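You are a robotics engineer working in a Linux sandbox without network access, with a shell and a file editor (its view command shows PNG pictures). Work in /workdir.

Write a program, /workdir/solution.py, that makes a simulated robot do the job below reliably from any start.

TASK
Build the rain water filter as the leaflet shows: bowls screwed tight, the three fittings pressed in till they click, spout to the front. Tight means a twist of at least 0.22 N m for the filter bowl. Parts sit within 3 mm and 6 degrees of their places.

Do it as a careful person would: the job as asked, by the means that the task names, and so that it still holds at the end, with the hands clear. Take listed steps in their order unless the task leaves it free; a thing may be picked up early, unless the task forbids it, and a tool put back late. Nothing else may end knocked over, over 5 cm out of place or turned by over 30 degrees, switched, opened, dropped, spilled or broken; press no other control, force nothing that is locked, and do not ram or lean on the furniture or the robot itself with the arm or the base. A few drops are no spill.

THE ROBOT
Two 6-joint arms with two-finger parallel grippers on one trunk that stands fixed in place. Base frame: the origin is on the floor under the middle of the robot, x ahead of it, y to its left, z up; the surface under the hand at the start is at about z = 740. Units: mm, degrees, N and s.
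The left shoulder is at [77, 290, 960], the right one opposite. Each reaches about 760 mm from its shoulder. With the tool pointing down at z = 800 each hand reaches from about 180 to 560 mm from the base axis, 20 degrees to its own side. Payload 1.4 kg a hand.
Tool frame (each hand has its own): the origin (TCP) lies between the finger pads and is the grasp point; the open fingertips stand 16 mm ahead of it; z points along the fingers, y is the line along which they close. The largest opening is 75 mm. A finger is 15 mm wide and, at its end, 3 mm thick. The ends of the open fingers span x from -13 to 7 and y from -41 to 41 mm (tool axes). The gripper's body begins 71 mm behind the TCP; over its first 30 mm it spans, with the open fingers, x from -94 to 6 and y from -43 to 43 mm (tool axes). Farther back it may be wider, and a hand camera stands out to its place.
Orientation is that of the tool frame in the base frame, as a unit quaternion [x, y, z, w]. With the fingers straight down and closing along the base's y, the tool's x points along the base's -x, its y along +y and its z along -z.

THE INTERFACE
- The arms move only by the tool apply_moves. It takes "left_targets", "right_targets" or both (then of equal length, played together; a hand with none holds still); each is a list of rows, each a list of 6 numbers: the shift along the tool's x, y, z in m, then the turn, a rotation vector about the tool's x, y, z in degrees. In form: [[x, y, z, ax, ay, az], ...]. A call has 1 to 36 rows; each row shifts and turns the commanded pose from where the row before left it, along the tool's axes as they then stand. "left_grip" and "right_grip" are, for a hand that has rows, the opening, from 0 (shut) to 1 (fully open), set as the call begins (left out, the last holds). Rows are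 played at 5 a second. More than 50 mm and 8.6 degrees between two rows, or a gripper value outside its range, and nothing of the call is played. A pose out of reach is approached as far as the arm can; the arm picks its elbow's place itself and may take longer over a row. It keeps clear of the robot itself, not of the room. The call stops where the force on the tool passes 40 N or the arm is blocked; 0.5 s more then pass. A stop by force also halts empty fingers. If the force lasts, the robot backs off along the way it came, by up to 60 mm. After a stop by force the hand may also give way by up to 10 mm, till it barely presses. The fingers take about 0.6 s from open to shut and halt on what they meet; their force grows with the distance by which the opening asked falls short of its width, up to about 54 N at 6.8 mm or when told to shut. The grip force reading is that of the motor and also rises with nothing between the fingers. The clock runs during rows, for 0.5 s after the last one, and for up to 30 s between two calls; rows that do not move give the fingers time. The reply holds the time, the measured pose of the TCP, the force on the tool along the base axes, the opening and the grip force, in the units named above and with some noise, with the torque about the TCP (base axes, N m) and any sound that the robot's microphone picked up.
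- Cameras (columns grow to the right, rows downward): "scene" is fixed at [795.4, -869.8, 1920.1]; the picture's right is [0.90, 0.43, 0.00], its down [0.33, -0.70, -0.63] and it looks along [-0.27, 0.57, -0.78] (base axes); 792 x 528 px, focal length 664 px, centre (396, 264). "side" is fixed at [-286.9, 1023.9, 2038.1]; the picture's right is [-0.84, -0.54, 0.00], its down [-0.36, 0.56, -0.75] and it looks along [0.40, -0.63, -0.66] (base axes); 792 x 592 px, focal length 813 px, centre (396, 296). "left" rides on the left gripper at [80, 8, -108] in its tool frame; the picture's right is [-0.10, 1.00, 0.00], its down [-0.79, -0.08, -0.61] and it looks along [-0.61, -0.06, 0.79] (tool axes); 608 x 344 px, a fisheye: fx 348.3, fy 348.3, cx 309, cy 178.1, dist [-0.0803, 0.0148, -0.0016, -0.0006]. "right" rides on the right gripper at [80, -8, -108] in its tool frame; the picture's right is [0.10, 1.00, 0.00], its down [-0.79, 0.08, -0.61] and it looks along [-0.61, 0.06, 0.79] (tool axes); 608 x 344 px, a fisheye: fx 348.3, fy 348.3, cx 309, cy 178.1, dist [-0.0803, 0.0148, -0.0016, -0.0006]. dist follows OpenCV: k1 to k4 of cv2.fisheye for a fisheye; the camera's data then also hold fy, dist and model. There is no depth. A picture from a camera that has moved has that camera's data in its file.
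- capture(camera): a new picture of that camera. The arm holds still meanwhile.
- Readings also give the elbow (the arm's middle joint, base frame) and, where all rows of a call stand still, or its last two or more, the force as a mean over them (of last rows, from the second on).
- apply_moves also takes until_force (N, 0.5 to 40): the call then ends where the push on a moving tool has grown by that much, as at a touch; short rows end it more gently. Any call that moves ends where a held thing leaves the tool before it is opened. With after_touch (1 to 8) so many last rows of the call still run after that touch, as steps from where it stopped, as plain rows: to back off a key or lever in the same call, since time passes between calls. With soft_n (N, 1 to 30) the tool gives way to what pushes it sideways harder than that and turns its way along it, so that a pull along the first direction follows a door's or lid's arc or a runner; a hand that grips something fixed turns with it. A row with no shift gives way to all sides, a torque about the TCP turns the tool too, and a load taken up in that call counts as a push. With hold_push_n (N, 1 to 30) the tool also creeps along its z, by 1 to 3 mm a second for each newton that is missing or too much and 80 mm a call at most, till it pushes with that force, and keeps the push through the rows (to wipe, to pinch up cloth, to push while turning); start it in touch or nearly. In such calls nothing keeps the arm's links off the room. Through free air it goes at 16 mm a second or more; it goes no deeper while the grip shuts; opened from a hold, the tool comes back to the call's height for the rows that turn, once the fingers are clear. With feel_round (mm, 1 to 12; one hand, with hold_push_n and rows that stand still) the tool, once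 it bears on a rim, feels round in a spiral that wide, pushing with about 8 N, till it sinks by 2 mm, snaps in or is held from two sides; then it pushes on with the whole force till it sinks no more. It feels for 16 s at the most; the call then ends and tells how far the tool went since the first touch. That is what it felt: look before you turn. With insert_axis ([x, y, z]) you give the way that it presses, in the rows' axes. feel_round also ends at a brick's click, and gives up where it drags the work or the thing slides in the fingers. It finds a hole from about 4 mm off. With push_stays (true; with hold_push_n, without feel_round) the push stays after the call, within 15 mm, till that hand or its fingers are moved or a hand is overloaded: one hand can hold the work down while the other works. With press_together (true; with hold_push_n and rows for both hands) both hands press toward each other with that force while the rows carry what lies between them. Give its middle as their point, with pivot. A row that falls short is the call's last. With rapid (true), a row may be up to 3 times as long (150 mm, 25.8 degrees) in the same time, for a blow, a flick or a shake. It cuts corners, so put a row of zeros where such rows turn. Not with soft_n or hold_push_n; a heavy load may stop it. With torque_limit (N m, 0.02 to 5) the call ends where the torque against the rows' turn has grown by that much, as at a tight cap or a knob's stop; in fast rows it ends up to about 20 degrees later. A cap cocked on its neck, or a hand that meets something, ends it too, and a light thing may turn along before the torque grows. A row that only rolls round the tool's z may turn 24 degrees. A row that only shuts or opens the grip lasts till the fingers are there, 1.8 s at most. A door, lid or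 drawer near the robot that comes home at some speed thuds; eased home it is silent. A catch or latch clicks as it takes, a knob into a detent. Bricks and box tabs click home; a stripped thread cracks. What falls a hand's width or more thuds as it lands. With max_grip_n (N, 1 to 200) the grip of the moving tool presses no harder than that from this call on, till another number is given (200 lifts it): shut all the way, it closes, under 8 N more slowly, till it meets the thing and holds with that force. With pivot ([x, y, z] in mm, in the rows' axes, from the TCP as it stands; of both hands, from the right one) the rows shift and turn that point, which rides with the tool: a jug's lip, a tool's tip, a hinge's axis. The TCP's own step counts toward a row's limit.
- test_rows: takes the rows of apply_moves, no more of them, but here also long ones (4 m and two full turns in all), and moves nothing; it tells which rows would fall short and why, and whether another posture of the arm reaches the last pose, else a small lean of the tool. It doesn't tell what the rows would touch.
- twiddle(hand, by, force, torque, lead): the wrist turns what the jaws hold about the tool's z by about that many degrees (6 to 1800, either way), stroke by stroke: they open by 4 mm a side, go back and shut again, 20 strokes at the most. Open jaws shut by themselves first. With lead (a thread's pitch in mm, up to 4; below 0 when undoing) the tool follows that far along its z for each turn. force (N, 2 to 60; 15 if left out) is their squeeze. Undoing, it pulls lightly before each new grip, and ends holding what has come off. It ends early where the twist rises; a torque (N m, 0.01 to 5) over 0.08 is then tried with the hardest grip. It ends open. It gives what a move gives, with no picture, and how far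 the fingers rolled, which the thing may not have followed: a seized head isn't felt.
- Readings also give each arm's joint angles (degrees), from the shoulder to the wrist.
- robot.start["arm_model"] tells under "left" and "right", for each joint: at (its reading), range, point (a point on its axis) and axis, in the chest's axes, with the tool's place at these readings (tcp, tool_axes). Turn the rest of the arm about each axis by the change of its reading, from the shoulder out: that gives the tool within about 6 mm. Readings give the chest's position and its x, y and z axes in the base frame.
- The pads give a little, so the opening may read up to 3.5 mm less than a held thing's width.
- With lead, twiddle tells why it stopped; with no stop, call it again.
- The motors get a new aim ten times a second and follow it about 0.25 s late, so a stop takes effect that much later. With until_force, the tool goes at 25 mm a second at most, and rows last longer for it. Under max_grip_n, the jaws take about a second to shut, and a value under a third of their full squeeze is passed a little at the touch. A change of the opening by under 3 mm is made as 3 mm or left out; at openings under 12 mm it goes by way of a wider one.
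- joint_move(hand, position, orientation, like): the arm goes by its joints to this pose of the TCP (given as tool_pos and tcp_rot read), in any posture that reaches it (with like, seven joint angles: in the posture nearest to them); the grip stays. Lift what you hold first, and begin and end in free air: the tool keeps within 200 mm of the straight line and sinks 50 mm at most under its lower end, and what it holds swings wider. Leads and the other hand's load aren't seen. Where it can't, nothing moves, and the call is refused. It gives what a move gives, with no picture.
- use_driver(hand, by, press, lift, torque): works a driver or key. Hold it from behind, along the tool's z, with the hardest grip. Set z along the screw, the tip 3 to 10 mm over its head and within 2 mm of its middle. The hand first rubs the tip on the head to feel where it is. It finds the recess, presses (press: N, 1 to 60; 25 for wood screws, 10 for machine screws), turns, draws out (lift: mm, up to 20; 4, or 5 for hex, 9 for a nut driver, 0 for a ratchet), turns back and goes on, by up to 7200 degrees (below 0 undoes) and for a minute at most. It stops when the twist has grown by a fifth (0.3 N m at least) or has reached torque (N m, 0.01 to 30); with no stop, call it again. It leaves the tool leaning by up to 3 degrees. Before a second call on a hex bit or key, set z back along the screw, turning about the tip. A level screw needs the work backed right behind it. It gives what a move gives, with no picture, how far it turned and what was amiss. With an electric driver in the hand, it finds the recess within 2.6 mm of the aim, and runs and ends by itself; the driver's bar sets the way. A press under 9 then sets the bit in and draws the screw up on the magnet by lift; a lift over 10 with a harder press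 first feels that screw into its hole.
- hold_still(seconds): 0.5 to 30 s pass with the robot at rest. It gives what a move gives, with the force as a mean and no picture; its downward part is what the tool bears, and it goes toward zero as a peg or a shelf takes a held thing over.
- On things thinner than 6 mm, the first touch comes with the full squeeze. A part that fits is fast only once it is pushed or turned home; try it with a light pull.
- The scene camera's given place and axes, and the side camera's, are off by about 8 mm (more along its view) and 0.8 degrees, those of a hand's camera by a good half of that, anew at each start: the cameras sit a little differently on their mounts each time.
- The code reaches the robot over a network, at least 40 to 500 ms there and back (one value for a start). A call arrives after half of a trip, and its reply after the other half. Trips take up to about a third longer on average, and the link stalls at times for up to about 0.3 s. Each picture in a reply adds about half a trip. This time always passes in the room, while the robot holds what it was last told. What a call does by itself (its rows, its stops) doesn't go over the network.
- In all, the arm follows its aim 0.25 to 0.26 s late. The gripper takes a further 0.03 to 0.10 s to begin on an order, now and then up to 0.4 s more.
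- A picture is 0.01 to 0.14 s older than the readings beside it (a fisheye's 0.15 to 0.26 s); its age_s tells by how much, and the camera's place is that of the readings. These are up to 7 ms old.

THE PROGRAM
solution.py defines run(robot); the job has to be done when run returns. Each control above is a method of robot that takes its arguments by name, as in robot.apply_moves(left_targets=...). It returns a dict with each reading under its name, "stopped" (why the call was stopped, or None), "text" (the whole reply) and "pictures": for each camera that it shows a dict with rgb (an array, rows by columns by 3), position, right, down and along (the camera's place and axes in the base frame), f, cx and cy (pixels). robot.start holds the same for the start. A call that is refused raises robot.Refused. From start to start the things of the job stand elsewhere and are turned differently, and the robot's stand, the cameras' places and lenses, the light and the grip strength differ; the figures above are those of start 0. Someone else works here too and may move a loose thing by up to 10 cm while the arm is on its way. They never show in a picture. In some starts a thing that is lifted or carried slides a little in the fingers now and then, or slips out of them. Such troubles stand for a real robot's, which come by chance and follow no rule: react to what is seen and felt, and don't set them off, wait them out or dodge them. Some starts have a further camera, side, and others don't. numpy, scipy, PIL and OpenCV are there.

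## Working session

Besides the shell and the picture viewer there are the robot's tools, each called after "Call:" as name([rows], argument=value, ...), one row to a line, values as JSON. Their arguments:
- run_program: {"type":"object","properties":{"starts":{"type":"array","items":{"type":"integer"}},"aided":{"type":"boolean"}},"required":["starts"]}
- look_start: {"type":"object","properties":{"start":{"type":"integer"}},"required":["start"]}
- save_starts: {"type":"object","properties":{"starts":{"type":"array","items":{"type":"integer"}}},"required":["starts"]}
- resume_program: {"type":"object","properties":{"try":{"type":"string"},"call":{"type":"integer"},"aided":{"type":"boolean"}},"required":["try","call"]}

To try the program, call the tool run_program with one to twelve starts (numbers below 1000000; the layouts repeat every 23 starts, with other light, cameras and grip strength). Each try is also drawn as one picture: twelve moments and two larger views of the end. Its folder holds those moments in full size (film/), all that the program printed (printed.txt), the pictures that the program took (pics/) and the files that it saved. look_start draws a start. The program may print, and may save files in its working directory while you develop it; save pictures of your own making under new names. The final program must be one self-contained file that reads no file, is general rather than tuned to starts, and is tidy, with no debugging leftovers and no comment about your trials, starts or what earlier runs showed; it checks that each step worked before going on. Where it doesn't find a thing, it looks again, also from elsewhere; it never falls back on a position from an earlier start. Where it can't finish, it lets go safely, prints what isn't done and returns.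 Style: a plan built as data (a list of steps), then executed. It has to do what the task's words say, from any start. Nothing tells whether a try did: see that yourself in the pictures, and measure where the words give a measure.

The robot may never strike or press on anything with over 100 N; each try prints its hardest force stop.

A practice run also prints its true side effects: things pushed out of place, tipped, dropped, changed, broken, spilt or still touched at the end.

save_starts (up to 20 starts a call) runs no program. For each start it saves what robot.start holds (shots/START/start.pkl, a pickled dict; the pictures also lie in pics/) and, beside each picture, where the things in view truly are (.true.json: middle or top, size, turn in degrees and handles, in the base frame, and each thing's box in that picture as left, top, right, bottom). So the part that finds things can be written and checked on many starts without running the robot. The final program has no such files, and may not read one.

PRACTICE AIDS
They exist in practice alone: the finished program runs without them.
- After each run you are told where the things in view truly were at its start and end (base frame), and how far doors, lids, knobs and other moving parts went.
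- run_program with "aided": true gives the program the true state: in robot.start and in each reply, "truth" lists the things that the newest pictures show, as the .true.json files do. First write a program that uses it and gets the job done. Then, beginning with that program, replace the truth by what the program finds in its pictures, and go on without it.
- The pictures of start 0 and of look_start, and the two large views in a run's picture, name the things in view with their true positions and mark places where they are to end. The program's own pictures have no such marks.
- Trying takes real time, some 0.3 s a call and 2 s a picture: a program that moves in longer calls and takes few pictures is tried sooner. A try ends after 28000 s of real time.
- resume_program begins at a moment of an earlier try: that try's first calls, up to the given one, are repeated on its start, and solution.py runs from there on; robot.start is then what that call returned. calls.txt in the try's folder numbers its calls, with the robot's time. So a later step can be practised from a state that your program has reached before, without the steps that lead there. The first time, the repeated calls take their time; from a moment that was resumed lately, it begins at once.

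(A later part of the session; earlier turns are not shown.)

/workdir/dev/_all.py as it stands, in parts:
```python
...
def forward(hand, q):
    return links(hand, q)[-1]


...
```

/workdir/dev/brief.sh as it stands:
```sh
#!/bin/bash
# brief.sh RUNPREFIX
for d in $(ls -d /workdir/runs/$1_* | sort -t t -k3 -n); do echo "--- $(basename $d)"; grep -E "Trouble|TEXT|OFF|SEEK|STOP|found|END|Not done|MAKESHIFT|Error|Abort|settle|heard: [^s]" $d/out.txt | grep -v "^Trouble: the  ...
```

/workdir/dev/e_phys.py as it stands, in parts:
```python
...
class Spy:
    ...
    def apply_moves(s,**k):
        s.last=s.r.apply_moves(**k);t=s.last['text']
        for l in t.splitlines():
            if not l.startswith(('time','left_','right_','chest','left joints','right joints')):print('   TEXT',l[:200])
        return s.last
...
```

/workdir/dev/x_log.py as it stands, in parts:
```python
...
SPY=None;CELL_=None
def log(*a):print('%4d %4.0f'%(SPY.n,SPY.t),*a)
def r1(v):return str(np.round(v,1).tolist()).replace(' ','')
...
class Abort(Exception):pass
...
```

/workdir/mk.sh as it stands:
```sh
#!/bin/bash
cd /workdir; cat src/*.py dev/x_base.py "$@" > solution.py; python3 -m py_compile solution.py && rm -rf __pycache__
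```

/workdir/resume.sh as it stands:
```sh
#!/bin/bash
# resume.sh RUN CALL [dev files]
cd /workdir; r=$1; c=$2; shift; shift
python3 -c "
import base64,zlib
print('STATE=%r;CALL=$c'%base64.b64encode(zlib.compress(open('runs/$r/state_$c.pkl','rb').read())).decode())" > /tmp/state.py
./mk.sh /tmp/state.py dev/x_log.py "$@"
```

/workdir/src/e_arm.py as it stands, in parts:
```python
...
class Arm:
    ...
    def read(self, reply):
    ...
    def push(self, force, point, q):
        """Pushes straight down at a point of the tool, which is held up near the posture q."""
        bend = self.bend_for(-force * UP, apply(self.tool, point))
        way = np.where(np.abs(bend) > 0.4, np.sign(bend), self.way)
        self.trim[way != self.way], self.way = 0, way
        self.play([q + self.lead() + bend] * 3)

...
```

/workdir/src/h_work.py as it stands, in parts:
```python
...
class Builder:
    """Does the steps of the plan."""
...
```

```bash
cd /workdir; dev/brief.sh 029 30
```

```text
--- 029_start17
 628 1566  MAKESHIFT
Trouble: the gauge does not go into its hole.
 887 2130 END pics 89 cpu103
--- 029_start18
 189  402    settle [[-0.0,-0.1,2.6],[1.1,2.1,3.3],[1.8,0.5,1.8]] F [1.3,-0.6,3.4]
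 236  499    settle [[-4.2,-1.4,-9.7],[-0.9,-1.1,-3.0]] F [11.6,11.7,1.0]
 341  734    OFF l aim [20.2,41.2,88.8,18.4,81.4,-3.4] d [-0.7,1.9,-0.5,3.1,-3.6,-5.9] F [-5.6,-2.2,3.3] 8
 506 1091    settle [[-0.9,-1.8,-4.3],[-1.4,-0.8,-3.5]] F [-1.1,-1.3,1.4]
Trouble: something is in the way of the left arm.
 627 1368  SEEK hose tail at[326,-105,748] tilt90 | true-est[1.8,-0.5,1.6] tilt90 68/149
 636 1397   found at[331,-106,749] tilt90 | true-est[2.3,1.9,0.6] tilt90 74/137
Trouble: something is in the way of the right arm.
 650 1426  SEEK hose tail at[332,-105,750] tilt90 | true-est[0.7,0.9,0.5] tilt90 87/149
 656 1445   found at[332,-105,750] tilt90 | true-est[2.4,1.2,-0.0] tilt90 85/135
Trouble: something is in the way of the left arm.
 673 1484  SEEK hose tail at[332,-104,748] tilt90 | true-est[2.1,0.3,1.7] tilt90 70/141
 682 1514   found at[331,-106,749] tilt90 | true-est[2.6,1.6,0.6] tilt90 87/137
 706 1568    settle [[0.6,2.0,-2.5],[-2.2,-2.0,-1.5],[-0.3,-0.2,-2.5]] F [-0.4,-2.5,2.1]
Trouble: something is in the way of the right arm.
 846 1866  SEEK hose tail at[333,-104,749] tilt90 | true-est[1.3,0.4,1.1] tilt90 73/151
 852 1884   found at[332,-105,748] tilt96 | true-est[2.4,1.1,1.8] tilt90 80/139
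Trouble: something is in the way of the left arm.
 867 1922  SEEK hose tail at[333,-104,748] tilt90 | true-est[1.3,0.1,1.7] tilt90 65/145
 876 1951   found at[332,-105,749] tilt90 | true-est[2.5,1.3,1.1] tilt90 92/138
 948 2106 END pics 112 cpu125
--- 029_start19
 205  452    settle [[0.8,1.2,2.5],[-1.2,-0.1,-0.5],[-0.6,-0.1,2.5]] F [0.8,-0.1,2.8]
Trouble: the bowl is not where it was.
 339  759  SEEK bowl at[421,-437,769] tilt91 | true-est[90.0,27.3,0.4] tilt91 1/430
 350  791   found at[511,-411,768] tilt91 | true-est[0.2,0.7,0.7] tilt91 207/348
 372  847    settle [[-1.8,-1.4,-2.3],[-1.4,-0.2,-2.5],[-0.2,0.4,-2.7]] F [3.4,-0.6,3.1]
 468 1066    OFF r aim [23.1,42.6,71.9,55.3,86.0,-59.7] d [0.4,-1.3,-1.6,-1.5,0.9,6.2] F [-2.8,-4.4,-3.3] 3
 588 1335    OFF r aim [11.2,37.0,81.6,53.1,85.5,-71.6] d [0.3,-1.3,-1.5,-1.2,1.0,6.1] F [-1.5,-3.8,-5.5] 3
 669 1510  SEEK gauge at[490,10,797] tilt0 | true-est[0.0,-0.0,-2.1] tilt0 7/16
 676 1532   found at[491,9,794] tilt6 | true-est[-1.3,0.9,1.1] tilt0 76/131
 784 1757 END pics 96 cpu120
--- 029_start20
 116  301    settle [[-1.6,3.3,3.0],[0.1,0.3,2.8],[-1.3,1.8,2.7],[-3.3,0.8,2.6],[-2.4,1.1,2.6]] F [0.9,2.8,14.1]
 591 1488    OFF r aim [25.6,48.1,66.6,54.6,81.5,-36.3] d [0.2,-0.5,0.8,-1.1,0.7,5.7] F [7.4,1.0,1.7] 8
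 838 2049  SEEK spout at[470,-163,802] tilt0 yaw-105 | true-est[-28.5,-7.2,-35.9] tilt90 yaw-155 32/108
 844 2068   found at[435,-173,781] tilt90 yaw-64 | true-est[7.5,3.3,-15.0] tilt90 yaw-155 148/278
 892 2193 END pics 87 cpu119
--- 029_start21
 362  918    settle [[-0.3,-0.2,-3.0],[-1.2,-1.0,-1.1],[1.0,0.4,2.5]] F [1.0,-0.4,2.9]
 495 1257    settle [[-3.3,-1.4,-2.8],[-3.2,-1.3,-2.7],[-3.0,-1.3,-2.5],[-2.9,-1.0,-2.5],[-2.8,-0.2,-2.5],[-2.5,-0.9,-2.7]] F [-13.1,-3.4,9.0]
 632 1614 STOP stopped in row 3 (left hand): the arm was blocked
 633 1616 TEXT stops so far: 1
 695 1757    settle [[4.7,-3.1,-2.7],[4.3,-2.8,1.3],[2.5,-0.9,-0.2],[0.4,-1.2,-2.9]] F [0.7,0.1,2.6]
 715 1794    settle [[4.7,-3.8,-2.3],[0.8,-1.1,-2.4],[2.3,-0.5,2.8],[0.2,-2.5,-1.7],[1.2,-1.6,-0.9],[2.7,-0.6,1.7]] F [1.4,0.5,2.9]
 742 1846  SEEK gauge at[590,60,797] tilt0 | true-est[0.0,0.0,-2.1] tilt0 17/50
 743 1851 STOP stopped in row 15 (right hand): the force on the tool passed its limit at 40 N (the readings are from after the stop)
 744 1852 TEXT stops so far: 2, the hardest at 40 N
 746 1856  SEEK gauge at[590,60,797] tilt0 | true-est[0.0,0.0,-2.1] tilt0 17/50
 754 1881   found at[591,60,794] tilt5 | true-est[-1.4,0.4,0.9] tilt0 67/123
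 766 1908 STOP stopped in row 3 (left hand): the arm was blocked
 767 1909 TEXT stops so far: 3, the hardest at 40 N
 768 1911 TEXT left hand out of reach, approached as far as the arm can: row 1 (row 1: the arm can't take that pose from this posture; short by 0.0 mm and 3.0 degrees)
 773 1919    OFF l aim [20.8,52.7,64.3,28.4,66.2,-34.3] d [0.2,1.2,-8.3,6.7,0.0,0.3] F [6.7,-1.8,-3.6] 8
 774 1920  SEEK gauge at[591,60,794] tilt5 | true-est[-1.4,0.4,0.9] tilt0 67/123
 781 1937   found at[591,59,794] tilt7 | true-est[-1.4,0.6,0.3] tilt0 75/114
 799 1975 STOP stopped in row 3 (left hand): the arm was blocked
 800 1977 STOP stopped in row 7 (left hand): the arm was blocked
 801 1980 STOP stopped in row 8 (left hand): the arm was blocked
 802 1981 TEXT stops so far: 6, the hardest at 40 N
 808 1992    OFF l aim [17.2,54.0,65.3,27.6,52.4,-48.5] d [-0.1,0.1,-7.5,7.1,-0.7,0.2] F [7.8,-1.0,-3.9] 8
 809 1993  SEEK gauge at[591,59,794] tilt7 | true-est[-1.4,0.6,0.3] tilt0 75/114
 816 2010   found at[591,60,794] tilt7 | true-est[-0.5,0.2,-0.4] tilt0 63/115
 837 2064    settle [[3.4,-2.2,-1.4],[-1.0,-2.9,5.6],[0.4,-2.4,5.0],[0.0,-3.4,4.4],[1.1,-3.5,4.0],[-0.1,-4.6,3.2]] F [-0.6,-2.0,7.9]
Trouble: the fingers have not got the spout.
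    if b.troubles>MAXT:raise Abort()
<run_path>.Abort
 838 2066 END pics 82 cpu88
--- 029_start22
 218  516    settle [[-4.2,-1.2,-8.2],[-0.4,-2.0,-2.3],[0.9,1.5,5.6],[-0.9,0.3,-2.6]] F [-1.6,-2.6,1.5]
 373  878    settle [[-3.2,-2.7,-7.9],[0.9,0.6,5.1],[1.4,-0.2,2.2]] F [7.2,3.6,1.0]
 558 1315    settle [[-1.6,-0.4,0.3],[-0.7,-1.3,2.2]] F [7.9,3.0,1.2]
 747 1753    settle [[-0.8,0.8,-4.3],[-0.3,2.4,0.2],[-0.3,-1.7,-1.7],[1.5,-1.2,0.7],[-1.6,1.9,-1.1],[-2.4,0.0,-3.5]] F [-4.2,-1.5,2.1]
 889 2055 END pics 87 cpu96
```

```bash
cd /workdir; awk '$1>=590 || /Trouble/' runs/029_start21/out.txt | cut -c1-200 | head -150
```

```text
    [('leafl', '[14.6,3.0,-5.9]'), ('bowl', '[-1.6,2.4,-1.2]'), ('bowl', '[-0.3,1.2,0.5]'), ('bowl', '[0.0,0.7,-0.9]'), ('pleat', '[0.5,-0.3,-0.5]'), ('carbo', '[0.2,-1.3,1.1]'), ('resin', '[-0.2,0.5,
 591 1514   turned -1111.5 free torque [10.6,14.0,15.0]
 591 1514 == place hose tail 197.0 cpu65
 591 1514  take hose tail r q[-6,61,76,54,63,68] tilt30 roll0 o42
 597 1532   aim at[469,-228,749] tilt90 | true-est[2.9,-0.3,1.1] tilt90 116/147
 604 1545   gripped 18.2 miss [-1.5,-0.9,-0.0] 
 608 1559   inhand [0.0] [0.0,0.0,0.0] 11/75 17/65 o18.6 at[587,109,831] tilt1 | true-est[-1.6,-1.0,-2.5] tilt1 bias None
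 608 1559   lower r q[42,63,67,-9,107,11] tilt59 roll0 o42 to [590.0,107.0,776.9]
 614 1573    push 3 [1.0,198.2,36.4] F [1.6,1.3,5.6]
 614 1573    down [1.0,1.2,-0.5] F [1.6,1.3,5.6]
 619 1581   confirm at[590,107,801] tilt0 | true-est[-0.0,-0.1,-2.5] tilt0 24/42
 619 1581 == press hose tail 197.0 cpu67
 623 1596   aim at[589,107,801] tilt0 24/42
 628 1607   gripped 10.2 miss [0.3,0.3,-0.5] l q[22,55,62,34,99,18] tilt30 roll0 o34
 629 1609    push 6 [-1.7,197.1,34.7] F [2.7,-0.3,9.0]
 630 1611    push 12 [-3.3,197.2,32.6] F [3.1,-0.7,14.6]
 631 1612    push 17 [-5.8,198.0,29.6] F [1.0,0.1,18.8]
 632 1614 STOP stopped in row 3 (left hand): the arm was blocked; the commanded pose is now the measured one
 632 1614 heard: snap
 633 1616 TEXT stops so far: 1
 636 1623 == place gauge 150.0 cpu68
 636 1623  take gauge r q[-32,33,118,-4,72,-26] tilt37 roll0 o58
 642 1644   aim at[446,-500,760] tilt0 | true-est[1.3,2.0,0.5] tilt0 51/90
 650 1661   gripped 34.6 miss [0.8,-0.4,-1.2] 
 653 1669   inhand [-2.0] [-0.2,0.0,0.1] 33/65 38/68 o34.6 at[401,-495,793] tilt59 | true-est[3.4,2.0,0.3] tilt61 bias None
 653 1669   lower r q[-12,50,94,44,114,-70] tilt23 roll0 o58 to [386.1,-505.4,744.0]
 660 1682    down [0.3,-2.1,0.2] F [-0.2,0.8,3.9]
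 665 1691   confirm at[397,-494,754] tilt62 | true-est[4.4,2.9,-0.6] tilt62 28/57
 665 1691  take gauge r q[-24,40,101,38,85,-79] tilt6 roll0 o58
 669 1702   aim at[399,-493,754] tilt62 | true-est[1.8,1.9,-0.6] tilt62 58/85
 680 1723   gripped 34.6 miss [0.7,-2.1,-0.8] 
 684 1736   inhand [-0.1] [2.1,0.3,0.7] 53/108 53/106 o34.6 at[596,59,825] tilt1 | true-est[0.6,1.3,-0.9] tilt1 bias None
 684 1736   lower r q[46,69,54,7,144,36] tilt67 roll0 o48 to [590.0,60.0,776.9]
 695 1757    settle [[4.7,-3.1,-2.7],[4.3,-2.8,1.3],[2.5,-0.9,-0.2],[0.4,-1.2,-2.9]] F [0.7,0.1,2.6]
 697 1762    push 3 [6.5,156.4,46.8] F [-8.2,-10.3,5.8]
 715 1794    settle [[4.7,-3.8,-2.3],[0.8,-1.1,-2.4],[2.3,-0.5,2.8],[0.2,-2.5,-1.7],[1.2,-1.6,-0.9],[2.7,-0.6,1.7]] F [1.4,0.5,2.9]
 717 1799    push 3 [7.4,151.6,46.7] F [-3.7,-4.8,5.4]
 737 1837    push 3 [-1.0,150.5,35.8] F [0.1,0.8,5.8]
 737 1837    down [-1.0,0.5,-1.1] F [0.1,0.8,5.8]
 742 1846  SEEK gauge at[590,60,797] tilt0 | true-est[0.0,0.0,-2.1] tilt0 17/50
 743 1851 STOP stopped in row 15 (right hand): the force on the tool passed its limit at 40 N (the readings are from after the stop); the commanded pose is now the measured one
Trouble: the right arm was stopped: stopped in row 15 (right hand): the force on the tool passed its limit at 40 N (the readings are from after the stop); the commanded pose is now the measured one.
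 743 1851  recover
 744 1852 TEXT stops so far: 2, the hardest at 40 N
 746 1856 == place gauge 150.0 cpu75
 746 1856  SEEK gauge at[590,60,797] tilt0 | true-est[0.0,0.0,-2.1] tilt0 17/50
 754 1881   found at[591,60,794] tilt5 | true-est[-1.4,0.4,0.9] tilt0 67/123
 754 1881 == press gauge 150.0 cpu78
 756 1889   aim at[590,60,795] tilt0 | true-est[0.0,-0.0,-0.1] tilt0 67/123
 763 1902   gripped 34.6 miss [-0.3,-0.7,0.3] l q[20,57,61,30,65,-35] tilt37 roll0 o58
 764 1904    push 6 [-1.2,150.0,33.0] F [0.5,0.6,8.3]
 765 1906    push 12 [-3.5,151.0,30.4] F [1.5,0.2,13.9]
 766 1908 STOP stopped in row 3 (left hand): the arm was blocked; the commanded pose is now the measured one
 766 1908 heard: snap
 767 1909 TEXT stops so far: 3, the hardest at 40 N
 768 1911 TEXT left hand out of reach, approached as far as the arm can: row 1 (row 1: the arm can't take that pose from this posture; short by 0.0 mm and 3.0 degrees)
Trouble: the left arm was stopped: it fell short.
 768 1911  recover
Trouble: the left arm was stopped: it fell short.
 771 1915  recover
 773 1919    OFF l aim [20.8,52.7,64.3,28.4,66.2,-34.3] d [0.2,1.2,-8.3,6.7,0.0,0.3] F [6.7,-1.8,-3.6] 8
 774 1920 == place gauge 150.0 cpu79
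 774 1920  SEEK gauge at[591,60,794] tilt5 | true-est[-1.4,0.4,0.9] tilt0 67/123
 781 1937   found at[591,59,794] tilt7 | true-est[-1.4,0.6,0.3] tilt0 75/114
 781 1937 == press gauge 150.0 cpu81
 784 1946   aim at[590,60,795] tilt0 | true-est[0.0,-0.0,-1.1] tilt0 75/114
 795 1968   gripped 34.6 miss [-1.4,-1.0,0.8] l q[17,60,59,32,51,-50] tilt45 roll0 o58
 796 1970    push 6 [-1.7,150.0,33.7] F [5.3,-0.1,9.4]
 797 1971    push 12 [-3.9,150.9,31.0] F [4.0,0.3,14.6]
 798 1973    push 17 [-6.4,152.0,27.5] F [3.7,0.6,19.0]
 799 1975 STOP stopped in row 3 (left hand): the arm was blocked; the commanded pose is now the measured one
 800 1977 STOP stopped in row 7 (left hand): the arm was blocked; the commanded pose is now the measured one
 801 1980 STOP stopped in row 8 (left hand): the arm was blocked; the commanded pose is now the measured one
 802 1981 TEXT stops so far: 6, the hardest at 40 N
Trouble: the left arm was stopped: it fell short.
 803 1983  recover
Trouble: the left arm was stopped: it fell short.
 806 1988  recover
 808 1992    OFF l aim [17.2,54.0,65.3,27.6,52.4,-48.5] d [-0.1,0.1,-7.5,7.1,-0.7,0.2] F [7.8,-1.0,-3.9] 8
 809 1993 == place spout -178.0 cpu82
 809 1993  SEEK gauge at[591,59,794] tilt7 | true-est[-1.4,0.6,0.3] tilt0 75/114
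 816 2010   found at[591,60,794] tilt7 | true-est[-0.5,0.2,-0.4] tilt0 63/115
 816 2010  take spout r q[5,44,98,55,106,-38] tilt22 roll0 o43
 823 2037   aim at[381,-335,775] tilt1 yaw135 | true-est[0.8,2.4,0.8] tilt0 yaw136 109/228
 837 2064    settle [[3.4,-2.2,-1.4],[-1.0,-2.9,5.6],[0.4,-2.4,5.0],[0.0,-3.4,4.4],[1.1,-3.5,4.0],[-0.1,-4.6,3.2]] F [-0.6,-2.0,7.9]
Trouble: the fingers have not got the spout.
 838 2066  recover
Traceback (most recent call last):
  File "solution.py", line 2320, in run
    try:_run(SPY)
        ~~~~^^^^^
  File "solution.py", line 2185, in run
    if not attempt(build, builder):
           ~~~~~~~^^^^^^^^^^^^^^^^
  File "solution.py", line 2156, in attempt
    action(*arguments)
    ~~~~~~^^^^^^^^^^^^
  File "solution.py", line 2179, in build
    left = execute(builder, make_plan(builder.cell, builder.watcher.survey()))
  File "solution.py", line 2171, in execute
    elif not any(attempt(builder.recover) for _ in range(3)):
             ~~~^^^^^^^^^^^^^^^^^^^^^^^^^^^^^^^^^^^^^^^^^^^^
  File "solution.py", line 2171, in <genexpr>
    elif not any(attempt(builder.recover) for _ in range(3)):
                 ~~~~~~~^^^^^^^^^^^^^^^^^
  File "solution.py", line 2156, in attempt
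    action(*arguments)
    ~~~~~~^^^^^^^^^^^^
  File "solution.py", line 2234, in new
    if before:before(self,*a,**k)
              ~~~~~~^^^^^^^^^^^^^
  File "solution.py", line 2287, in recovering
    if b.troubles>MAXT:raise Abort()
                       ^^^^^^^^^^^^^
<run_path>.Abort
 838 2066 END pics 82 cpu88
```

View /workdir/runs/029_start21/film.png

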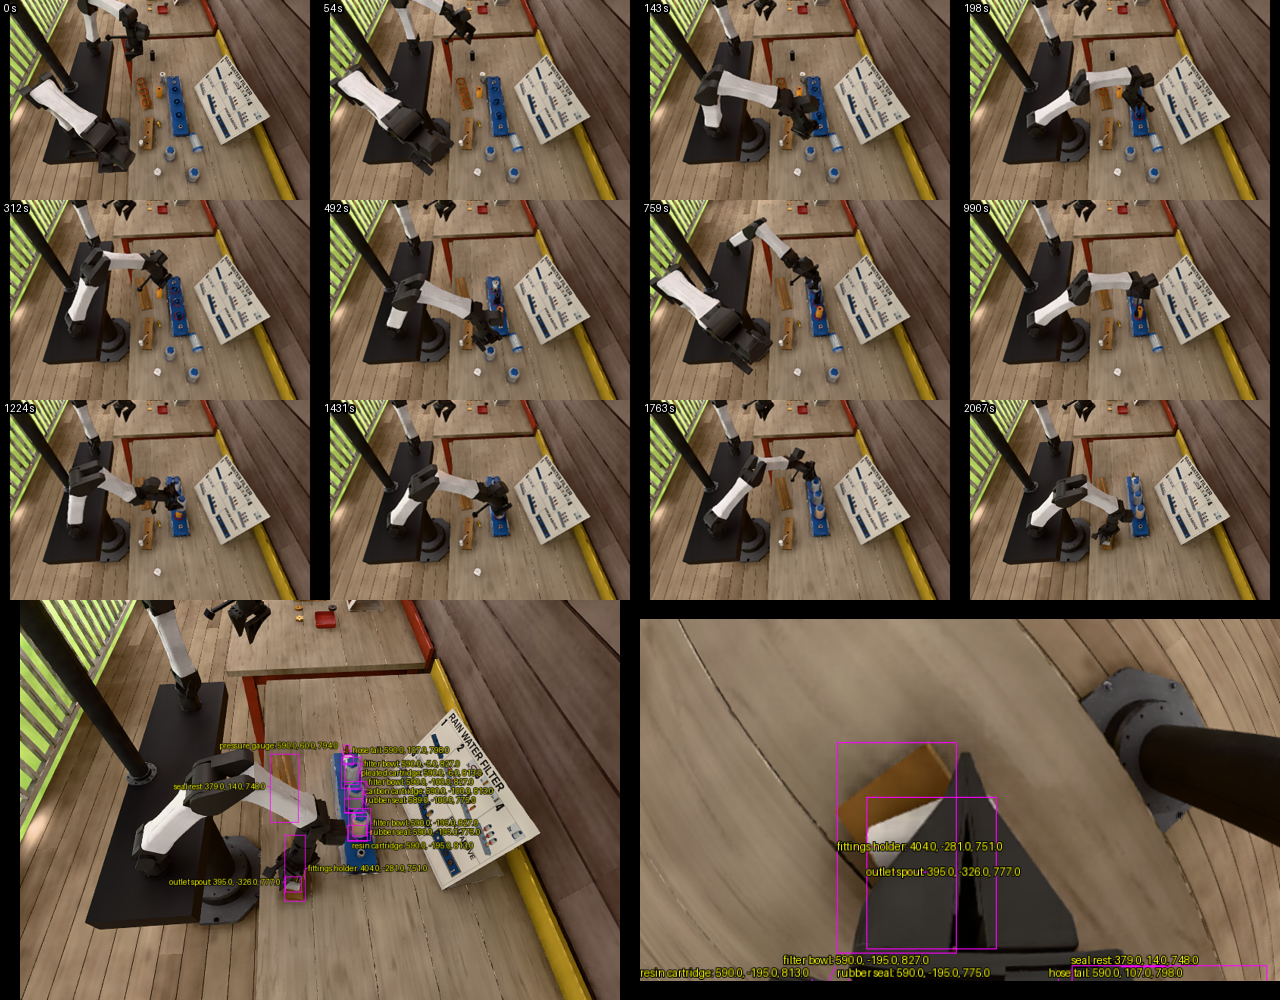

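```bash
cd /workdir; ls runs/029_start21 | head -20 | tr '\n' ' '; sed -n '741,745p;765,770p' runs/029_start21/calls.txt | cut -c1-400; cat dev/world.py dev/show.py
```

```text
calls.txt film film.png look_11.pkl look_110.pkl look_112.pkl look_114.pkl look_120.pkl look_13.pkl look_132.pkl look_135.pkl look_138.pkl look_144.pkl look_15.pkl look_158.pkl look_160.pkl look_162.pkl look_17.pkl look_170.pkl look_186.pkl 741 1846.1 s apply_moves
742 1846.5 s capture
743 1850.6 s apply_moves
744 1851.9 s apply_moves
745 1853.3 s apply_moves
765 1905.6 s apply_moves
766 1907.6 s apply_moves
767 1909.0 s apply_moves
768 1910.8 s apply_moves
769 1912.1 s apply_moves
770 1913.4 s apply_moves
exec(open('/workdir/dev/lib.py').read())
import time,types
LAY=pickle.load(open('/workdir/dev/layouts.pkl','rb'))
KINDS={'rubber seal':SEAL,'filter bowl':BOWL,'pressure gauge':GAUGE,'outlet spout':SPOUT,'hose tail':HOSE_TAIL,'seal rest':SEAL_REST,'fittings holder':HOLDER,**{k.name:k for k in CARTRIDGES.values()}}
def pose_of(t):
    k=KINDS[t['name']];yaw,tilt=t['yaw'],t['tilt'];c=np.array(t['centre'])
    if k in(SEAL_REST,HOLDER):R=rz(yaw+90.)
    elif k is SPOUT:R=rz(yaw-90.) if tilt<45 else rz(yaw*1.)@rx(90.)@rz(-8.)
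    elif k is GAUGE and tilt==155:R=rz(-158.)@ry(155.)
    else:R=rz(yaw*1.)@ry(float(tilt))
    P=k.resting(R,16 if k is SEAL else 10 if k is SPOUT and tilt<6 and c[2]>770 else 0);return shift(c[0],c[1],0)@P
def world(s):
    st=pickle.load(open(f'/workdir/shots/{s}/start.pkl','rb'));M,T=LAY[s]
    cell=Cell(types.SimpleNamespace(start=st));cell.manifold=Thing(MANIFOLD,M)
    cell.things=[Thing(KINDS[t['name']],pose_of(t)) for t in T if t['name'] in KINDS]
    pts=np.vstack([apply(t.pose,t.kind.skin) for t in cell.things])
    d=next(d for d in range(205,400,5) if gaps(pts[None],np.zeros(len(pts)),[(LEAFLET.pieces,M@shift(d,0,0))],50)[0]>25)
    cell.things.append(Thing(LEAFLET,M@shift(d,0,0)))
    return cell
def describe(h):
    T=h.station.pose@h.tool;p=T[:3,3];b=heading(p-(60,300*SIDE[h.arm.hand],0));z=T[:3,2]
    return '%s q%s tilt%d roll%d o%d%s'%(h.arm.hand[0],np.round(h.arm.joints(T)[3:]).astype(int),angle_between(z,-UP),90-angle_between(T[:3,1],UP),h.opening,'' if h.way[2]>.999 else ' back')
ALL={k.name:k for k,_ in INVENTORY}
def from_state(run,n):
    st=pickle.load(open(f'/workdir/runs/{run}/state_{n}.pkl','rb'));c=Cell(types.SimpleNamespace(start=pickle.load(open('/workdir/shots/0/start.pkl','rb'))))
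    c.manifold=Thing(MANIFOLD,st['M']);c.things=[Thing(ALL[n],*x[:3]) for n,*x in st['things']]
    for h,d in st['arms'].items():
        a=c.arms[h];k=a.calibration;k.values,k.spread,k.sightings,k.finger_sightings=d.pop('cal');a.__dict__.update(d)
    return c
"""show.py run kindname half_mm calls... : crops with overlay"""
exec(open('/workdir/dev/lib.py').read())
ALL={k.name:k for k,_ in INVENTORY}
def load_look(run,n):
    d=pickle.load(open(f'/workdir/runs/{run}/look_{n}.pkl','rb'))
    F=sorted(glob.glob(f'/workdir/runs/{run}/pics/*.png'),key=lambda f:int(f.split('/')[-1].split('_')[0]));L=looks(run);f=[F[L.index(n)-len(L)]]
    pic=json.load(open(f[0][:-3]+'json'));pic['rgb']=np.array(Image.open(f[0]).convert('RGB'))
    s=Shot(pic,d['pose'],[]);s.hide(gripper_pieces(d['opening']),inv(d['mount']));s.rgb=pic['rgb'];s.d=d
    s.things=[(ALL[k],P) for k,P in d['things']]
    if d['held']:s.things.append((ALL[d['held'][0]],d['pose']@inv(d['mount'])@d['held'][1]))
    return s
def looks(run):return sorted(int(f.split('_')[-1][:-4]) for f in glob.glob(f'/workdir/runs/{run}/look_*.pkl'))
if __name__=='__main__':
    run,name,half=sys.argv[1:4];ims=[];L=looks(run)
    for n in sys.argv[4:]:
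        n=max(k for k in L if k<=int(n));s=load_look(run,n)
        if name=='full':ims.append(s.rgb);continue
        if name[0]=='@':p=apply(s.d['M'],eval(name[1:]))
        else:
            c=[(k,P) for k,P in s.things if k.name.startswith(name)];k,P=c[-1] if s.d['held'] else min(c,key=lambda t:norm(t[1][:3,3]-apply(s.pose,(0,0,170))));p=apply(P,k.middle)
        im=crop(s,p,float(half),300,[(k.pieces,P) for k,P in s.things if norm(apply(P,k.middle)-p)<60]);cv2.putText(im,str(n),(3,14),0,.5,(255,255,0));ims.append(im)
    tile(ims,min(len(ims),2 if name=='full' else 4))
```

```bash
cd /workdir; export OMP_NUM_THREADS=1 OPENBLAS_NUM_THREADS=1; ls runs/029_start21/look_8*.pkl runs/029_start21/state_* | tr '\n' ' '; python3 dev/show.py 029_start21 full 60 819 823; cat dev/lib.py
```

```text
runs/029_start21/look_812.pkl runs/029_start21/look_814.pkl runs/029_start21/look_816.pkl runs/029_start21/look_819.pkl runs/029_start21/look_823.pkl runs/029_start21/look_86.pkl runs/029_start21/look_88.pkl runs/029_start21/state_110.pkl runs/029_start21/state_132.pkl runs/029_start21/state_158.pkl runs/029_start21/state_186.pkl runs/029_start21/state_219.pkl runs/029_start21/state_338.pkl runs/029_start21/state_368.pkl runs/029_start21/state_42.pkl runs/029_start21/state_467.pkl runs/029_start21/state_501.pkl runs/029_start21/state_591.pkl runs/029_start21/state_619.pkl runs/029_start21/state_636.pkl runs/029_start21/state_65.pkl runs/029_start21/state_746.pkl runs/029_start21/state_754.pkl runs/029_start21/state_774.pkl runs/029_start21/state_781.pkl runs/029_start21/state_809.pkl runs/029_start21/state_86.pkl import glob,sys,pickle,os
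_n=os.environ.get('UPTO','z')
exec(compile(''.join(open(f).read() for f in sorted(glob.glob('/workdir/src/*.py')) if os.path.basename(f)[0]<=_n),'/workdir/dev/_all.py','exec'))
open('/workdir/dev/_all.py','w').write(''.join(open(f).read() for f in sorted(glob.glob('/workdir/src/*.py'))))
from PIL import Image
np.set_printoptions(precision=2,suppress=True,linewidth=190)
def tile(ims,cols,out='/workdir/v/a.png'):
    ims=list(ims)+[0*ims[0]]*(-len(ims)%cols)
    Image.fromarray(np.vstack([np.hstack(ims[i:i+cols]) for i in range(0,len(ims),cols)])).save(out)
def dots(im,uv,scale,col=(255,255,0)):
    for u,v in (uv+.5)*scale-.5: cv2.circle(im,(int(round(u)),int(round(v))),0 if scale<2 else 1,col,-1)
import json
def true_manifold(M): return shift(490+50*round((M[0,3]-490)/50),10+50*round((M[1,3]-10)/50),740)
def load_shots(run):
    """shots with poses in the true base frame"""
    M,truth,S=pickle.load(open(f'/workdir/runs/{run}/shots.pkl','rb'));Mt=true_manifold(M);out=[];tints={h:[] for h in SIDE}
    for d in S:
        s=Shot(d['pic'],Mt@inv(M)@d['pose'],tints[d['hand']]);s.hide(gripper_pieces(d['opening']),inv(d['mount']));s.rgb=d['pic']['rgb'];s.truth=d['truth'];s.sighted=d['sighted'];s.hand=d['hand'];out.append(s)
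    return Mt,truth,out
def crop(s,p,half_mm,size=300,things=(),gamma=1):
    """upright virtual pinhole crop about a point"""
    eye=s.pose[:3,3];V=frame(eye,p-eye,np.cross(p-eye,UP));k=half_mm/norm(p-eye)
    a=(np.arange(size)+.5-size/2)/(size/2)*k;u,v=np.meshgrid(a,a)
    im=cv2.remap(s.rgb,*[np.ascontiguousarray(x,'f4') for x in np.moveaxis(s.pixels(apply(V,np.dstack([u,v,1+0*u]))),-1,0)],cv2.INTER_CUBIC)
    if gamma!=1: im=(255*(im/255.)**gamma).astype('u1')
    for pieces,T in things:
        P=s.lens.borders(pieces,inv(s.pose)@T,spacing=2.5)[0] if isinstance(pieces,list) else pieces
        X=apply(inv(V)@T,P)
        for x,y in X[:,:2]/X[:,2:]/k*size/2+size/2-.5: cv2.circle(im,(int(round(x)),int(round(y))),0,(255,0,255),-1)
    return im
def nearest(S,p,n=2):
    ok=[s for s in S if s.sees(p+np.array([[0,0,0],[14,0,0],[-14,0,0],[0,14,0],[0,-14,0]]),12).all()]
    return sorted(ok,key=lambda s:norm(s.pose[:3,3]-p))[:n]
RUNS=['010_start0','010_start6','010_start10','011_start7','011_start8','011_start11','011_start16','011_start20','011_start22']
def all_truth(T,S):
    out=list(T)
    for s in S:
        for t in s.truth or []:
            old=[o for o in out if o['name']==t['name'] and norm(np.array(o['centre'])-t['centre'])<5]
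            if not old:out.append(t)
    return out
```

View /workdir/v/a.png

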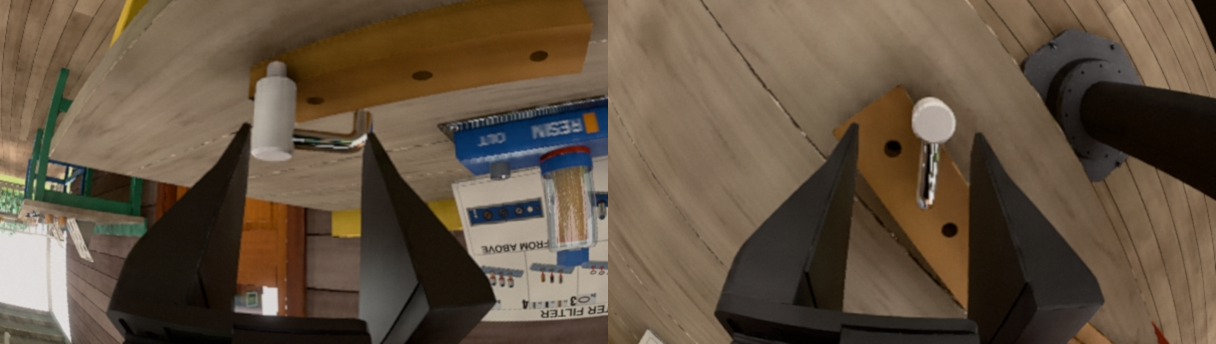

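```bash
cd /workdir; awk '$1>=800 && $1<900' runs/029_start20/out.txt | cut -c1-190; echo; awk '$1>=605 && $1<720' runs/029_start18/out.txt | cut -c1-190 | head -50; echo; awk '$1>=606 && $1<800' runs/029_start17/out.txt | cut -c1-190 | head -50
```

```text
 805 1984    push 3 [4.2,-177.0,44.4] F [-1.5,1.2,6.0]
 809 1993    push 3 [-2.8,-180.6,44.5] F [0.7,0.8,5.8]
 813 2001    push 3 [4.3,-180.6,44.4] F [1.1,0.5,6.2]
 817 2010    push 3 [-2.4,-176.3,44.5] F [0.8,0.8,6.4]
 821 2018    push 3 [3.2,-175.8,44.5] F [-1.4,1.0,6.1]
 833 2042    push 3 [-1.8,-185.1,33.7] F [-2.5,1.1,5.6]
 833 2042    down [-1.8,-7.1,-3.2] F [-2.5,1.1,5.6]
 838 2049  SEEK spout at[470,-163,802] tilt0 yaw-105 | true-est[-28.5,-7.2,-35.9] tilt90 yaw-155 32/108
 844 2068   found at[435,-173,781] tilt90 yaw-64 | true-est[7.5,3.3,-15.0] tilt90 yaw-155 148/278
 844 2068   confirm at[435,-173,781] tilt90 yaw-64 | true-est[7.5,3.3,-15.0] tilt90 yaw-155 148/278
 844 2068  take spout r q[25,29,118,13,119,87] tilt36 roll21 o43
 849 2096   aim at[435,-173,781] tilt90 yaw-64 | true-est[6.7,3.4,-15.3] tilt90 yaw-155 124/244
 854 2106   gripped 19.6 miss [-1.0,-1.4,0.0] 
 858 2124   inhand [0.1] [-0.0,0.1,-0.5] 27/125 2/117 o19.3 at[470,-175,836] tilt1 yaw-75 | true-est[3.4,16.5,-3.3] tilt2 yaw-124 bias None
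 858 2124   lower r q[-5,64,79,48,31,77] tilt59 roll0 o43 back to [490.0,-168.0,776.9]
 868 2143    push 3 [-0.5,-177.4,40.5] F [-4.7,2.9,6.2]
 868 2143    down [-0.5,0.6,3.6] F [-4.7,2.9,6.2]
 873 2152   confirm at[470,-163,803] tilt3 yaw-100 | true-est[2.3,7.3,-2.3] tilt3 yaw-124 59/123
 873 2152 == press spout -178.0 cpu118
 873 2152   astray 10.5 at[470,-163,803] tilt3 yaw-100 | true-est[2.3,7.3,-2.3] tilt3 yaw-124 59/123
 876 2161   aim at[470,-164,803] tilt0 yaw-100 | true-est[1.6,8.4,-2.3] tilt3 yaw-124 59/123
 881 2171   gripped 19.6 miss [0.1,-0.2,-0.2] r q[17,44,81,42,93,9] tilt15 roll0 o33
 882 2173   astray 10.5 at[470,-163,803] tilt3 yaw-100 | true-est[2.3,7.3,-2.3] tilt3 yaw-124 59/123
 883 2173   astray 14.3 at[469,-163,801] tilt5 yaw-104 | true-est[-0.4,0.4,-1.2] tilt3 yaw-103 58/103
 884 2176   astray 14.3 at[469,-163,801] tilt5 yaw-104 | true-est[-0.4,0.4,-1.2] tilt3 yaw-103 58/103
 885 2176   astray 0.6 at[469,-168,801] tilt6 yaw-90 | true-est[-1.1,-0.5,-0.8] tilt3 yaw-89 62/106
 886 2178    push 6 [-0.0,-177.5,36.9] F [-1.3,0.4,7.7]
 887 2180 heard: snap
 887 2180    push 12 [-0.6,-177.5,35.5] F [0.7,0.6,14.0]
 892 2193 END pics 87 cpu119

 608 1325    swing -2 torque 0.93 [-0.5,0.5,-0.1]
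 612 1332   turned -1111.5 free torque [10.0,12.0,15.0]
 612 1332 == place hose tail 197.0 cpu72
 612 1332  take hose tail l q[58,45,96,13,90,-25] tilt26 roll14 o32
 618 1353   aim at[326,-104,751] tilt90 | true-est[2.0,-0.7,-1.4] tilt90 68/149
 622 1360  recover
 627 1368 == place hose tail 197.0 cpu74
 627 1368  SEEK hose tail at[326,-105,748] tilt90 | true-est[1.8,-0.5,1.6] tilt90 68/149
 636 1397   found at[331,-106,749] tilt90 | true-est[2.3,1.9,0.6] tilt90 74/137
 636 1397  take hose tail r q[54,45,104,38,115,-39] tilt26 roll-14 o32
 641 1412   aim at[332,-107,751] tilt90 | true-est[0.9,3.0,-0.9] tilt90 87/149
 645 1419  recover
 650 1426 == place hose tail 197.0 cpu78
 650 1426  SEEK hose tail at[332,-105,750] tilt90 | true-est[0.7,0.9,0.5] tilt90 87/149
 656 1445   found at[332,-105,750] tilt90 | true-est[2.4,1.2,-0.0] tilt90 85/135
 656 1445  take hose tail l q[60,56,72,40,97,-21] tilt16 roll14 o32
 662 1467   aim at[332,-104,750] tilt90 | true-est[2.1,-0.5,-0.4] tilt90 70/141
 668 1477  recover
 673 1484 == place gauge 150.0 cpu82
 673 1484  SEEK hose tail at[332,-104,748] tilt90 | true-est[2.1,0.3,1.7] tilt90 70/141
 682 1514   found at[331,-106,749] tilt90 | true-est[2.6,1.6,0.6] tilt90 87/137
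 682 1514  take gauge r q[-44,28,136,-16,48,-49] tilt52 roll0 o58
 686 1532   aim at[387,-488,759] tilt0 | true-est[0.6,2.5,0.7] tilt0 45/81
 693 1542   gripped 34.7 miss [-0.7,1.1,-0.4] 
 697 1556   inhand [-1.9] [-0.7,-0.0,-0.1] 34/51 41/55 o34.6 at[323,13,793] tilt60 | true-est[2.0,0.6,0.0] tilt61 bias [-0.5,-0.7,-0.7]
 697 1556   lower r q[52,64,57,67,91,-10] tilt8 roll0 o58 to [316.1,-5.4,744.0]
 706 1568    settle [[0.6,2.0,-2.5],[-2.2,-2.0,-1.5],[-0.3,-0.2,-2.5]] F [-0.4,-2.5,2.1]
 707 1570    down [-0.8,-0.3,0.4] F [-2.2,-4.0,3.9]
 712 1578   confirm at[323,11,754] tilt62 | true-est[2.0,0.5,-0.5] tilt61 52/75
 712 1578  take gauge l q[26,45,108,29,56,93] tilt31 roll0 o58
 717 1598   aim at[322,11,752] tilt62 | true-est[2.8,-0.3,0.8] tilt61 64/128

 606 1505    push 12 [-2.0,196.8,33.2] F [5.7,-0.6,15.0]
 607 1506    push 17 [-3.2,197.2,31.4] F [-1.1,0.4,18.0]
 608 1508 heard: snap
 608 1508    push 22 [-5.0,197.3,27.8] F [2.8,0.0,22.5]
 612 1517 == place gauge 150.0 cpu69
 612 1517  take gauge l q[46,41,114,-24,94,5] tilt45 roll0 o58
 617 1538   aim at[426,-48,762] tilt180 | true-est[0.7,0.7,-1.7] tilt180 55/91
 624 1550   gripped 34.6 miss [0.3,0.1,-0.7] 
 628 1566   inhand [-1.2] [4.0,0.3,-2.8] 32/63 43/64 o34.6 at[340,436,798] tilt91 | true-est[2.1,-2.1,-6.9] tilt91 bias None
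 628 1566  MAKESHIFT
 630 1570   inhand [-2.1] [0.4,0.2,-0.5] 41/63 43/64 o34.6 at[344,441,800] tilt101 | true-est[1.5,-0.8,-8.6] tilt99 bias None
 630 1570   lower l q[-51,44,115,32,57,63] tilt37 roll0 o58 to [335.0,457.3,763.9]
 638 1583    down [0.8,0.1,4.7] F [-2.5,-4.0,7.8]
 643 1591   confirm at[347,440,761] tilt99 | true-est[0.3,-0.3,-2.9] tilt90 22/42
 643 1591  take gauge l q[-1,49,106,43,123,-54] tilt38 roll0 o58
 648 1608   aim at[345,444,760] tilt98 | true-est[2.4,-3.5,-2.5] tilt90 56/91
 653 1618   gripped 34.3 miss [1.4,-0.4,-0.1] 
 657 1631   inhand [-0.3] [5.0,0.2,0.8] 12/45 21/27 o34.3 at[541,111,824] tilt1 | true-est[0.8,-4.8,1.0] tilt7 bias None
 659 1634   inhand [-0.1] [-0.1,0.0,0.1] 24/48 24/48 o34.3 at[537,110,829] tilt1 | true-est[1.0,-4.6,0.4] tilt7 bias None
 659 1634   lower l q[9,46,90,15,33,-60] tilt59 roll0 o58 to [540.0,110.0,776.9]
 667 1649    push 3 [0.6,149.3,43.5] F [0.6,1.3,6.2]
 675 1664    push 3 [5.0,148.9,43.5] F [2.0,1.5,6.4]
 682 1677    push 3 [0.4,147.8,43.3] F [3.4,1.7,6.3]
 691 1694    push 3 [2.8,150.2,43.5] F [-2.5,1.3,6.4]
 695 1702    push 3 [-0.9,147.8,43.4] F [0.8,1.7,6.1]
 700 1711    push 3 [0.6,149.9,43.3] F [0.0,1.4,6.1]
 704 1720    push 3 [4.2,146.5,43.4] F [-2.3,0.5,6.0]
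 708 1728    push 3 [6.0,148.7,43.4] F [-1.9,1.5,6.1]
 712 1736    push 3 [-1.3,149.2,43.2] F [-0.1,2.2,6.4]
 717 1745    push 3 [4.7,150.5,43.5] F [1.2,1.6,6.9]
 723 1757    push 3 [-1.0,147.7,43.4] F [-0.1,1.6,6.2]
 728 1766    push 3 [5.4,147.3,43.6] F [-2.1,1.3,5.8]
 739 1785    push 3 [-1.0,151.1,43.1] F [2.7,2.0,6.2]
 744 1795    push 3 [2.1,152.9,43.4] F [-1.6,2.0,5.9]
 748 1803    push 3 [1.2,145.4,43.3] F [-0.4,2.2,6.1]
 752 1811    push 3 [3.8,145.8,43.6] F [-0.2,1.4,5.5]
 757 1820    push 3 [-0.8,152.0,43.0] F [0.5,1.8,5.8]
 762 1830    push 3 [-0.2,153.3,42.9] F [1.8,1.9,6.3]
 767 1839    push 3 [2.8,144.8,43.5] F [0.6,1.5,6.2]
 767 1839  recover
 772 1857   inhand [0.1] [-0.3,0.1,-0.4] 26/57 26/54 o34.3 at[363,341,792] tilt61 | true-est[1.4,1.5,-2.9] tilt54 bias None
 772 1857   lower l q[-20,27,125,25,89,70] tilt1 roll0 o58 to [365.0,322.2,744.0]
 775 1864    down [0.4,0.4,3.2] F [-0.5,-0.2,7.9]
 780 1871   confirm at[365,343,754] tilt62 | true-est[1.0,-2.0,-0.7] tilt61 52/77
 781 1873 == place gauge 150.0 cpu82
 781 1873  take gauge l q[-32,43,112,38,64,56] tilt31 roll0 o58
 786 1884   aim at[364,343,754] tilt62 | true-est[1.5,-2.0,-1.4] tilt61 59/102
 789 1890   gripped 34.6 miss [0.0,0.1,-0.8] 
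 793 1905   inhand [-0.4] [-0.3,0.3,-0.8] 40/54 46/54 o34.6 at[534,109,829] tilt0 | true-est[0.2,-0.2,-0.4] tilt1 bias [-0.1,-0.2,0.2]
 793 1905   lower l q[18,50,71,41,62,-62] tilt30 roll0 o58 to [540.0,110.0,776.9]
```

```bash
cd /workdir; awk '$1>=745 && $1<806' runs/029_start20/out.txt | cut -c1-190 | head -30; cat > dev/x_blk.py <<'E'
def click(b, arm, foot):
    arm.sounds, posture = '', arm.q
    for force in (6, 12, 17, 22):
        try: arm.push(force, foot, posture)
        except Trouble:
            break
        log('aim', r1(arm.aim), 'read', r1(arm.reading), 'gap', r1(arm.command[:3,3]-forward(arm.hand,arm.reading)[:3,3]))
    log('after stop read', r1(arm.reading), r1(forward(arm.hand,arm.reading)[:3,3]), 'F', r1(arm.force))
    for k in range(3):
        rep = SPY.apply_moves(left_targets=[[0]*6]*3)
        arm.read(rep); log('zero', r1(arm.reading), r1(forward(arm.hand,arm.reading)[:3,3]), 'F', r1(arm.force), [l for l in rep['text'].splitlines() if not l.startswith(('left_','right_','chest','truth'))])
    rep = SPY.apply_moves(left_targets=[[0]*6]*5, left_grip=0.75)
    arm.read(rep); log('open', r1(arm.reading), r1(forward(arm.hand,arm.reading)[:3,3]), 'F', r1(arm.force), [l for l in rep['text'].splitlines() if not l.startswith(('left_','right_','chest','truth'))])
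    rep = SPY.apply_moves(left_targets=[[0,0,-0.005,0,0,0]]*8+[[0]*6]*2)
    arm.read(rep); log('back40', r1(arm.reading), r1(forward(arm.hand,arm.reading)[:3,3]), 'F', r1(arm.force), [l for l in rep['text'].splitlines() if not l.startswith(('left_','right_','chest','truth'))])
    raise Abort()
Builder.click=click
E
./resume.sh 029_start21 754 dev/x_blk.py
```

```text
 747 1867    push 3 [2.1,-178.5,44.5] F [-1.0,1.2,5.7]
 755 1883    push 3 [3.2,-178.5,44.5] F [-1.2,1.5,6.0]
 759 1892    push 3 [-0.8,-178.3,44.5] F [1.5,0.5,6.2]
 763 1900    push 3 [3.5,-176.3,44.7] F [1.2,0.6,6.4]
 773 1920    push 3 [-0.6,-180.0,44.4] F [-2.9,0.9,6.4]
 781 1936    push 3 [2.7,-175.7,44.3] F [-0.0,1.1,5.7]
 785 1945    push 3 [2.1,-180.7,44.4] F [-0.3,1.2,5.8]
 793 1961    push 3 [4.0,-179.2,44.6] F [1.6,0.5,5.6]
 799 1973    push 3 [-3.4,-178.3,44.6] F [1.5,0.3,6.3]
 805 1984    push 3 [4.2,-177.0,44.4] F [-1.5,1.2,6.0]
```

Call:
resume_program(try="runs/029_start21", call=754, aided=true)

```text
start 21: the program ran to its end; ended at 1898 s after 11 calls; force stops 1, the hardest at 40 N; side effects: none; picture: runs/030_start21/film.png
truly, at the start (base frame, mm): rubber seal middle [365.0, 104.0, 759.0], turned -79.0 degrees; pleated cartridge middle [516.0, 104.0, 781.0], turned -49.0 degrees; rubber seal middle [382.0, 16.0, 759.0], turned -79.0 degrees; carbon cartridge middle [457.0, 337.0, 781.0], turned -32.0 degrees; rubber seal middle [399.0, -73.0, 759.0], turned -79.0 degrees; resin cartridge middle [486.0, -19.0, 781.0], turned 48.0 degrees; filter bowl middle [660.0, -358.0, 768.0], turned 100.0 degrees; filter bowl middle [613.0, -523.0, 789.0], turned -105.0 degrees; filter bowl middle [515.0, -413.0, 789.0], turned -112.0 degrees; hose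 tail middle [472.0, -228.0, 750.0], turned -77.0 degrees; pressure gauge middle [447.0, -498.0, 760.0], turned -66.0 degrees; outlet spout middle [382.0, -333.0, 776.0], turned 136.0 degrees; seal rest middle [382.0, 16.0, 748.0], turned -79.0 degrees; fittings holder middle [404.0, -281.0, 751.0], turned -95.0 degrees
truly, at the end (base frame, mm): rubber seal middle [589.0, -100.0, 775.0], turned -97.0 degrees; pleated cartridge middle [590.0, -6.0, 813.0], turned -48.0 degrees; rubber seal middle [590.0, -4.0, 775.0], turned -81.0 degrees; carbon cartridge middle [590.0, -100.0, 813.0], turned -118.0 degrees; rubber seal middle [590.0, -195.0, 775.0], turned -75.0 degrees; resin cartridge middle [590.0, -195.0, 813.0], turned 26.0 degrees; filter bowl middle [590.0, -195.0, 827.0], turned -177.0 degrees; filter bowl middle [590.0, -100.0, 827.0], turned -119.0 degrees; filter bowl middle [590.0, -5.0, 827.0], turned -126.0 degrees; hose tail middle [590.0, 107.0, 798.0], turned -160.0 degrees; pressure gauge middle [590.0, 60.0, 795.0], turned -70.0 degrees; outlet spout middle [382.0, -333.0, 776.0], turned 136.0 degrees; seal rest middle [379.0, 14.0, 748.0], turned -80.0 degrees; fittings holder middle [404.0, -281.0, 751.0], turned -95.0 degrees; leaflet middle [861.0, -154.0, 873.0], turned -80.0 degrees
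```

```bash
cd /workdir; cut -c1-300 runs/030_start21/out.txt | head -40; cat runs/030_start21/printed.txt | head
```

```text
 755 1882 == clear gauge 150.0 cpu1
Trouble: no gauge is at hand.
 755 1882  recover
 756 1885 TEXT stops so far: 2, the hardest at 40 N
 757 1886 == clear gauge 150.0 cpu1
Trouble: no gauge is at hand.
 757 1886  recover
 759 1889 == clear gauge 150.0 cpu1
Trouble: no gauge is at hand.
 759 1889  recover
 761 1892 == clear spout -178.0 cpu1
 761 1892 == clear gauge 150.0 cpu2
Trouble: no gauge is at hand.
 761 1892  recover
 763 1896 == clear gauge 150.0 cpu2
Trouble: no gauge is at hand.
 763 1896  recover
 765 1898 == clear gauge 150.0 cpu2
Trouble: no gauge is at hand.
 765 1898  recover
Traceback (most recent call last):
  File "solution.py", line 2321, in run
    try:_run(SPY)
        ~~~~^^^^^
  File "solution.py", line 2185, in run
    if not attempt(build, builder):
           ~~~~~~~^^^^^^^^^^^^^^^^
  File "solution.py", line 2156, in attempt
    action(*arguments)
    ~~~~~~^^^^^^^^^^^^
  File "solution.py", line 2179, in build
    left = execute(builder, make_plan(builder.cell, builder.watcher.survey()))
  File "solution.py", line 2171, in execute
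    elif not any(attempt(builder.recover) for _ in range(3)):
             ~~~^^^^^^^^^^^^^^^^^^^^^^^^^^^^^^^^^^^^^^^^^^^^
  File "solution.py", line 2171, in <genexpr>
    elif not any(attempt(builder.recover) for _ in range(3)):
                 ~~~~~~~^^^^^^^^^^^^^^^^^
  File "solution.py", line 2156, in attempt
    action(*arguments)
```

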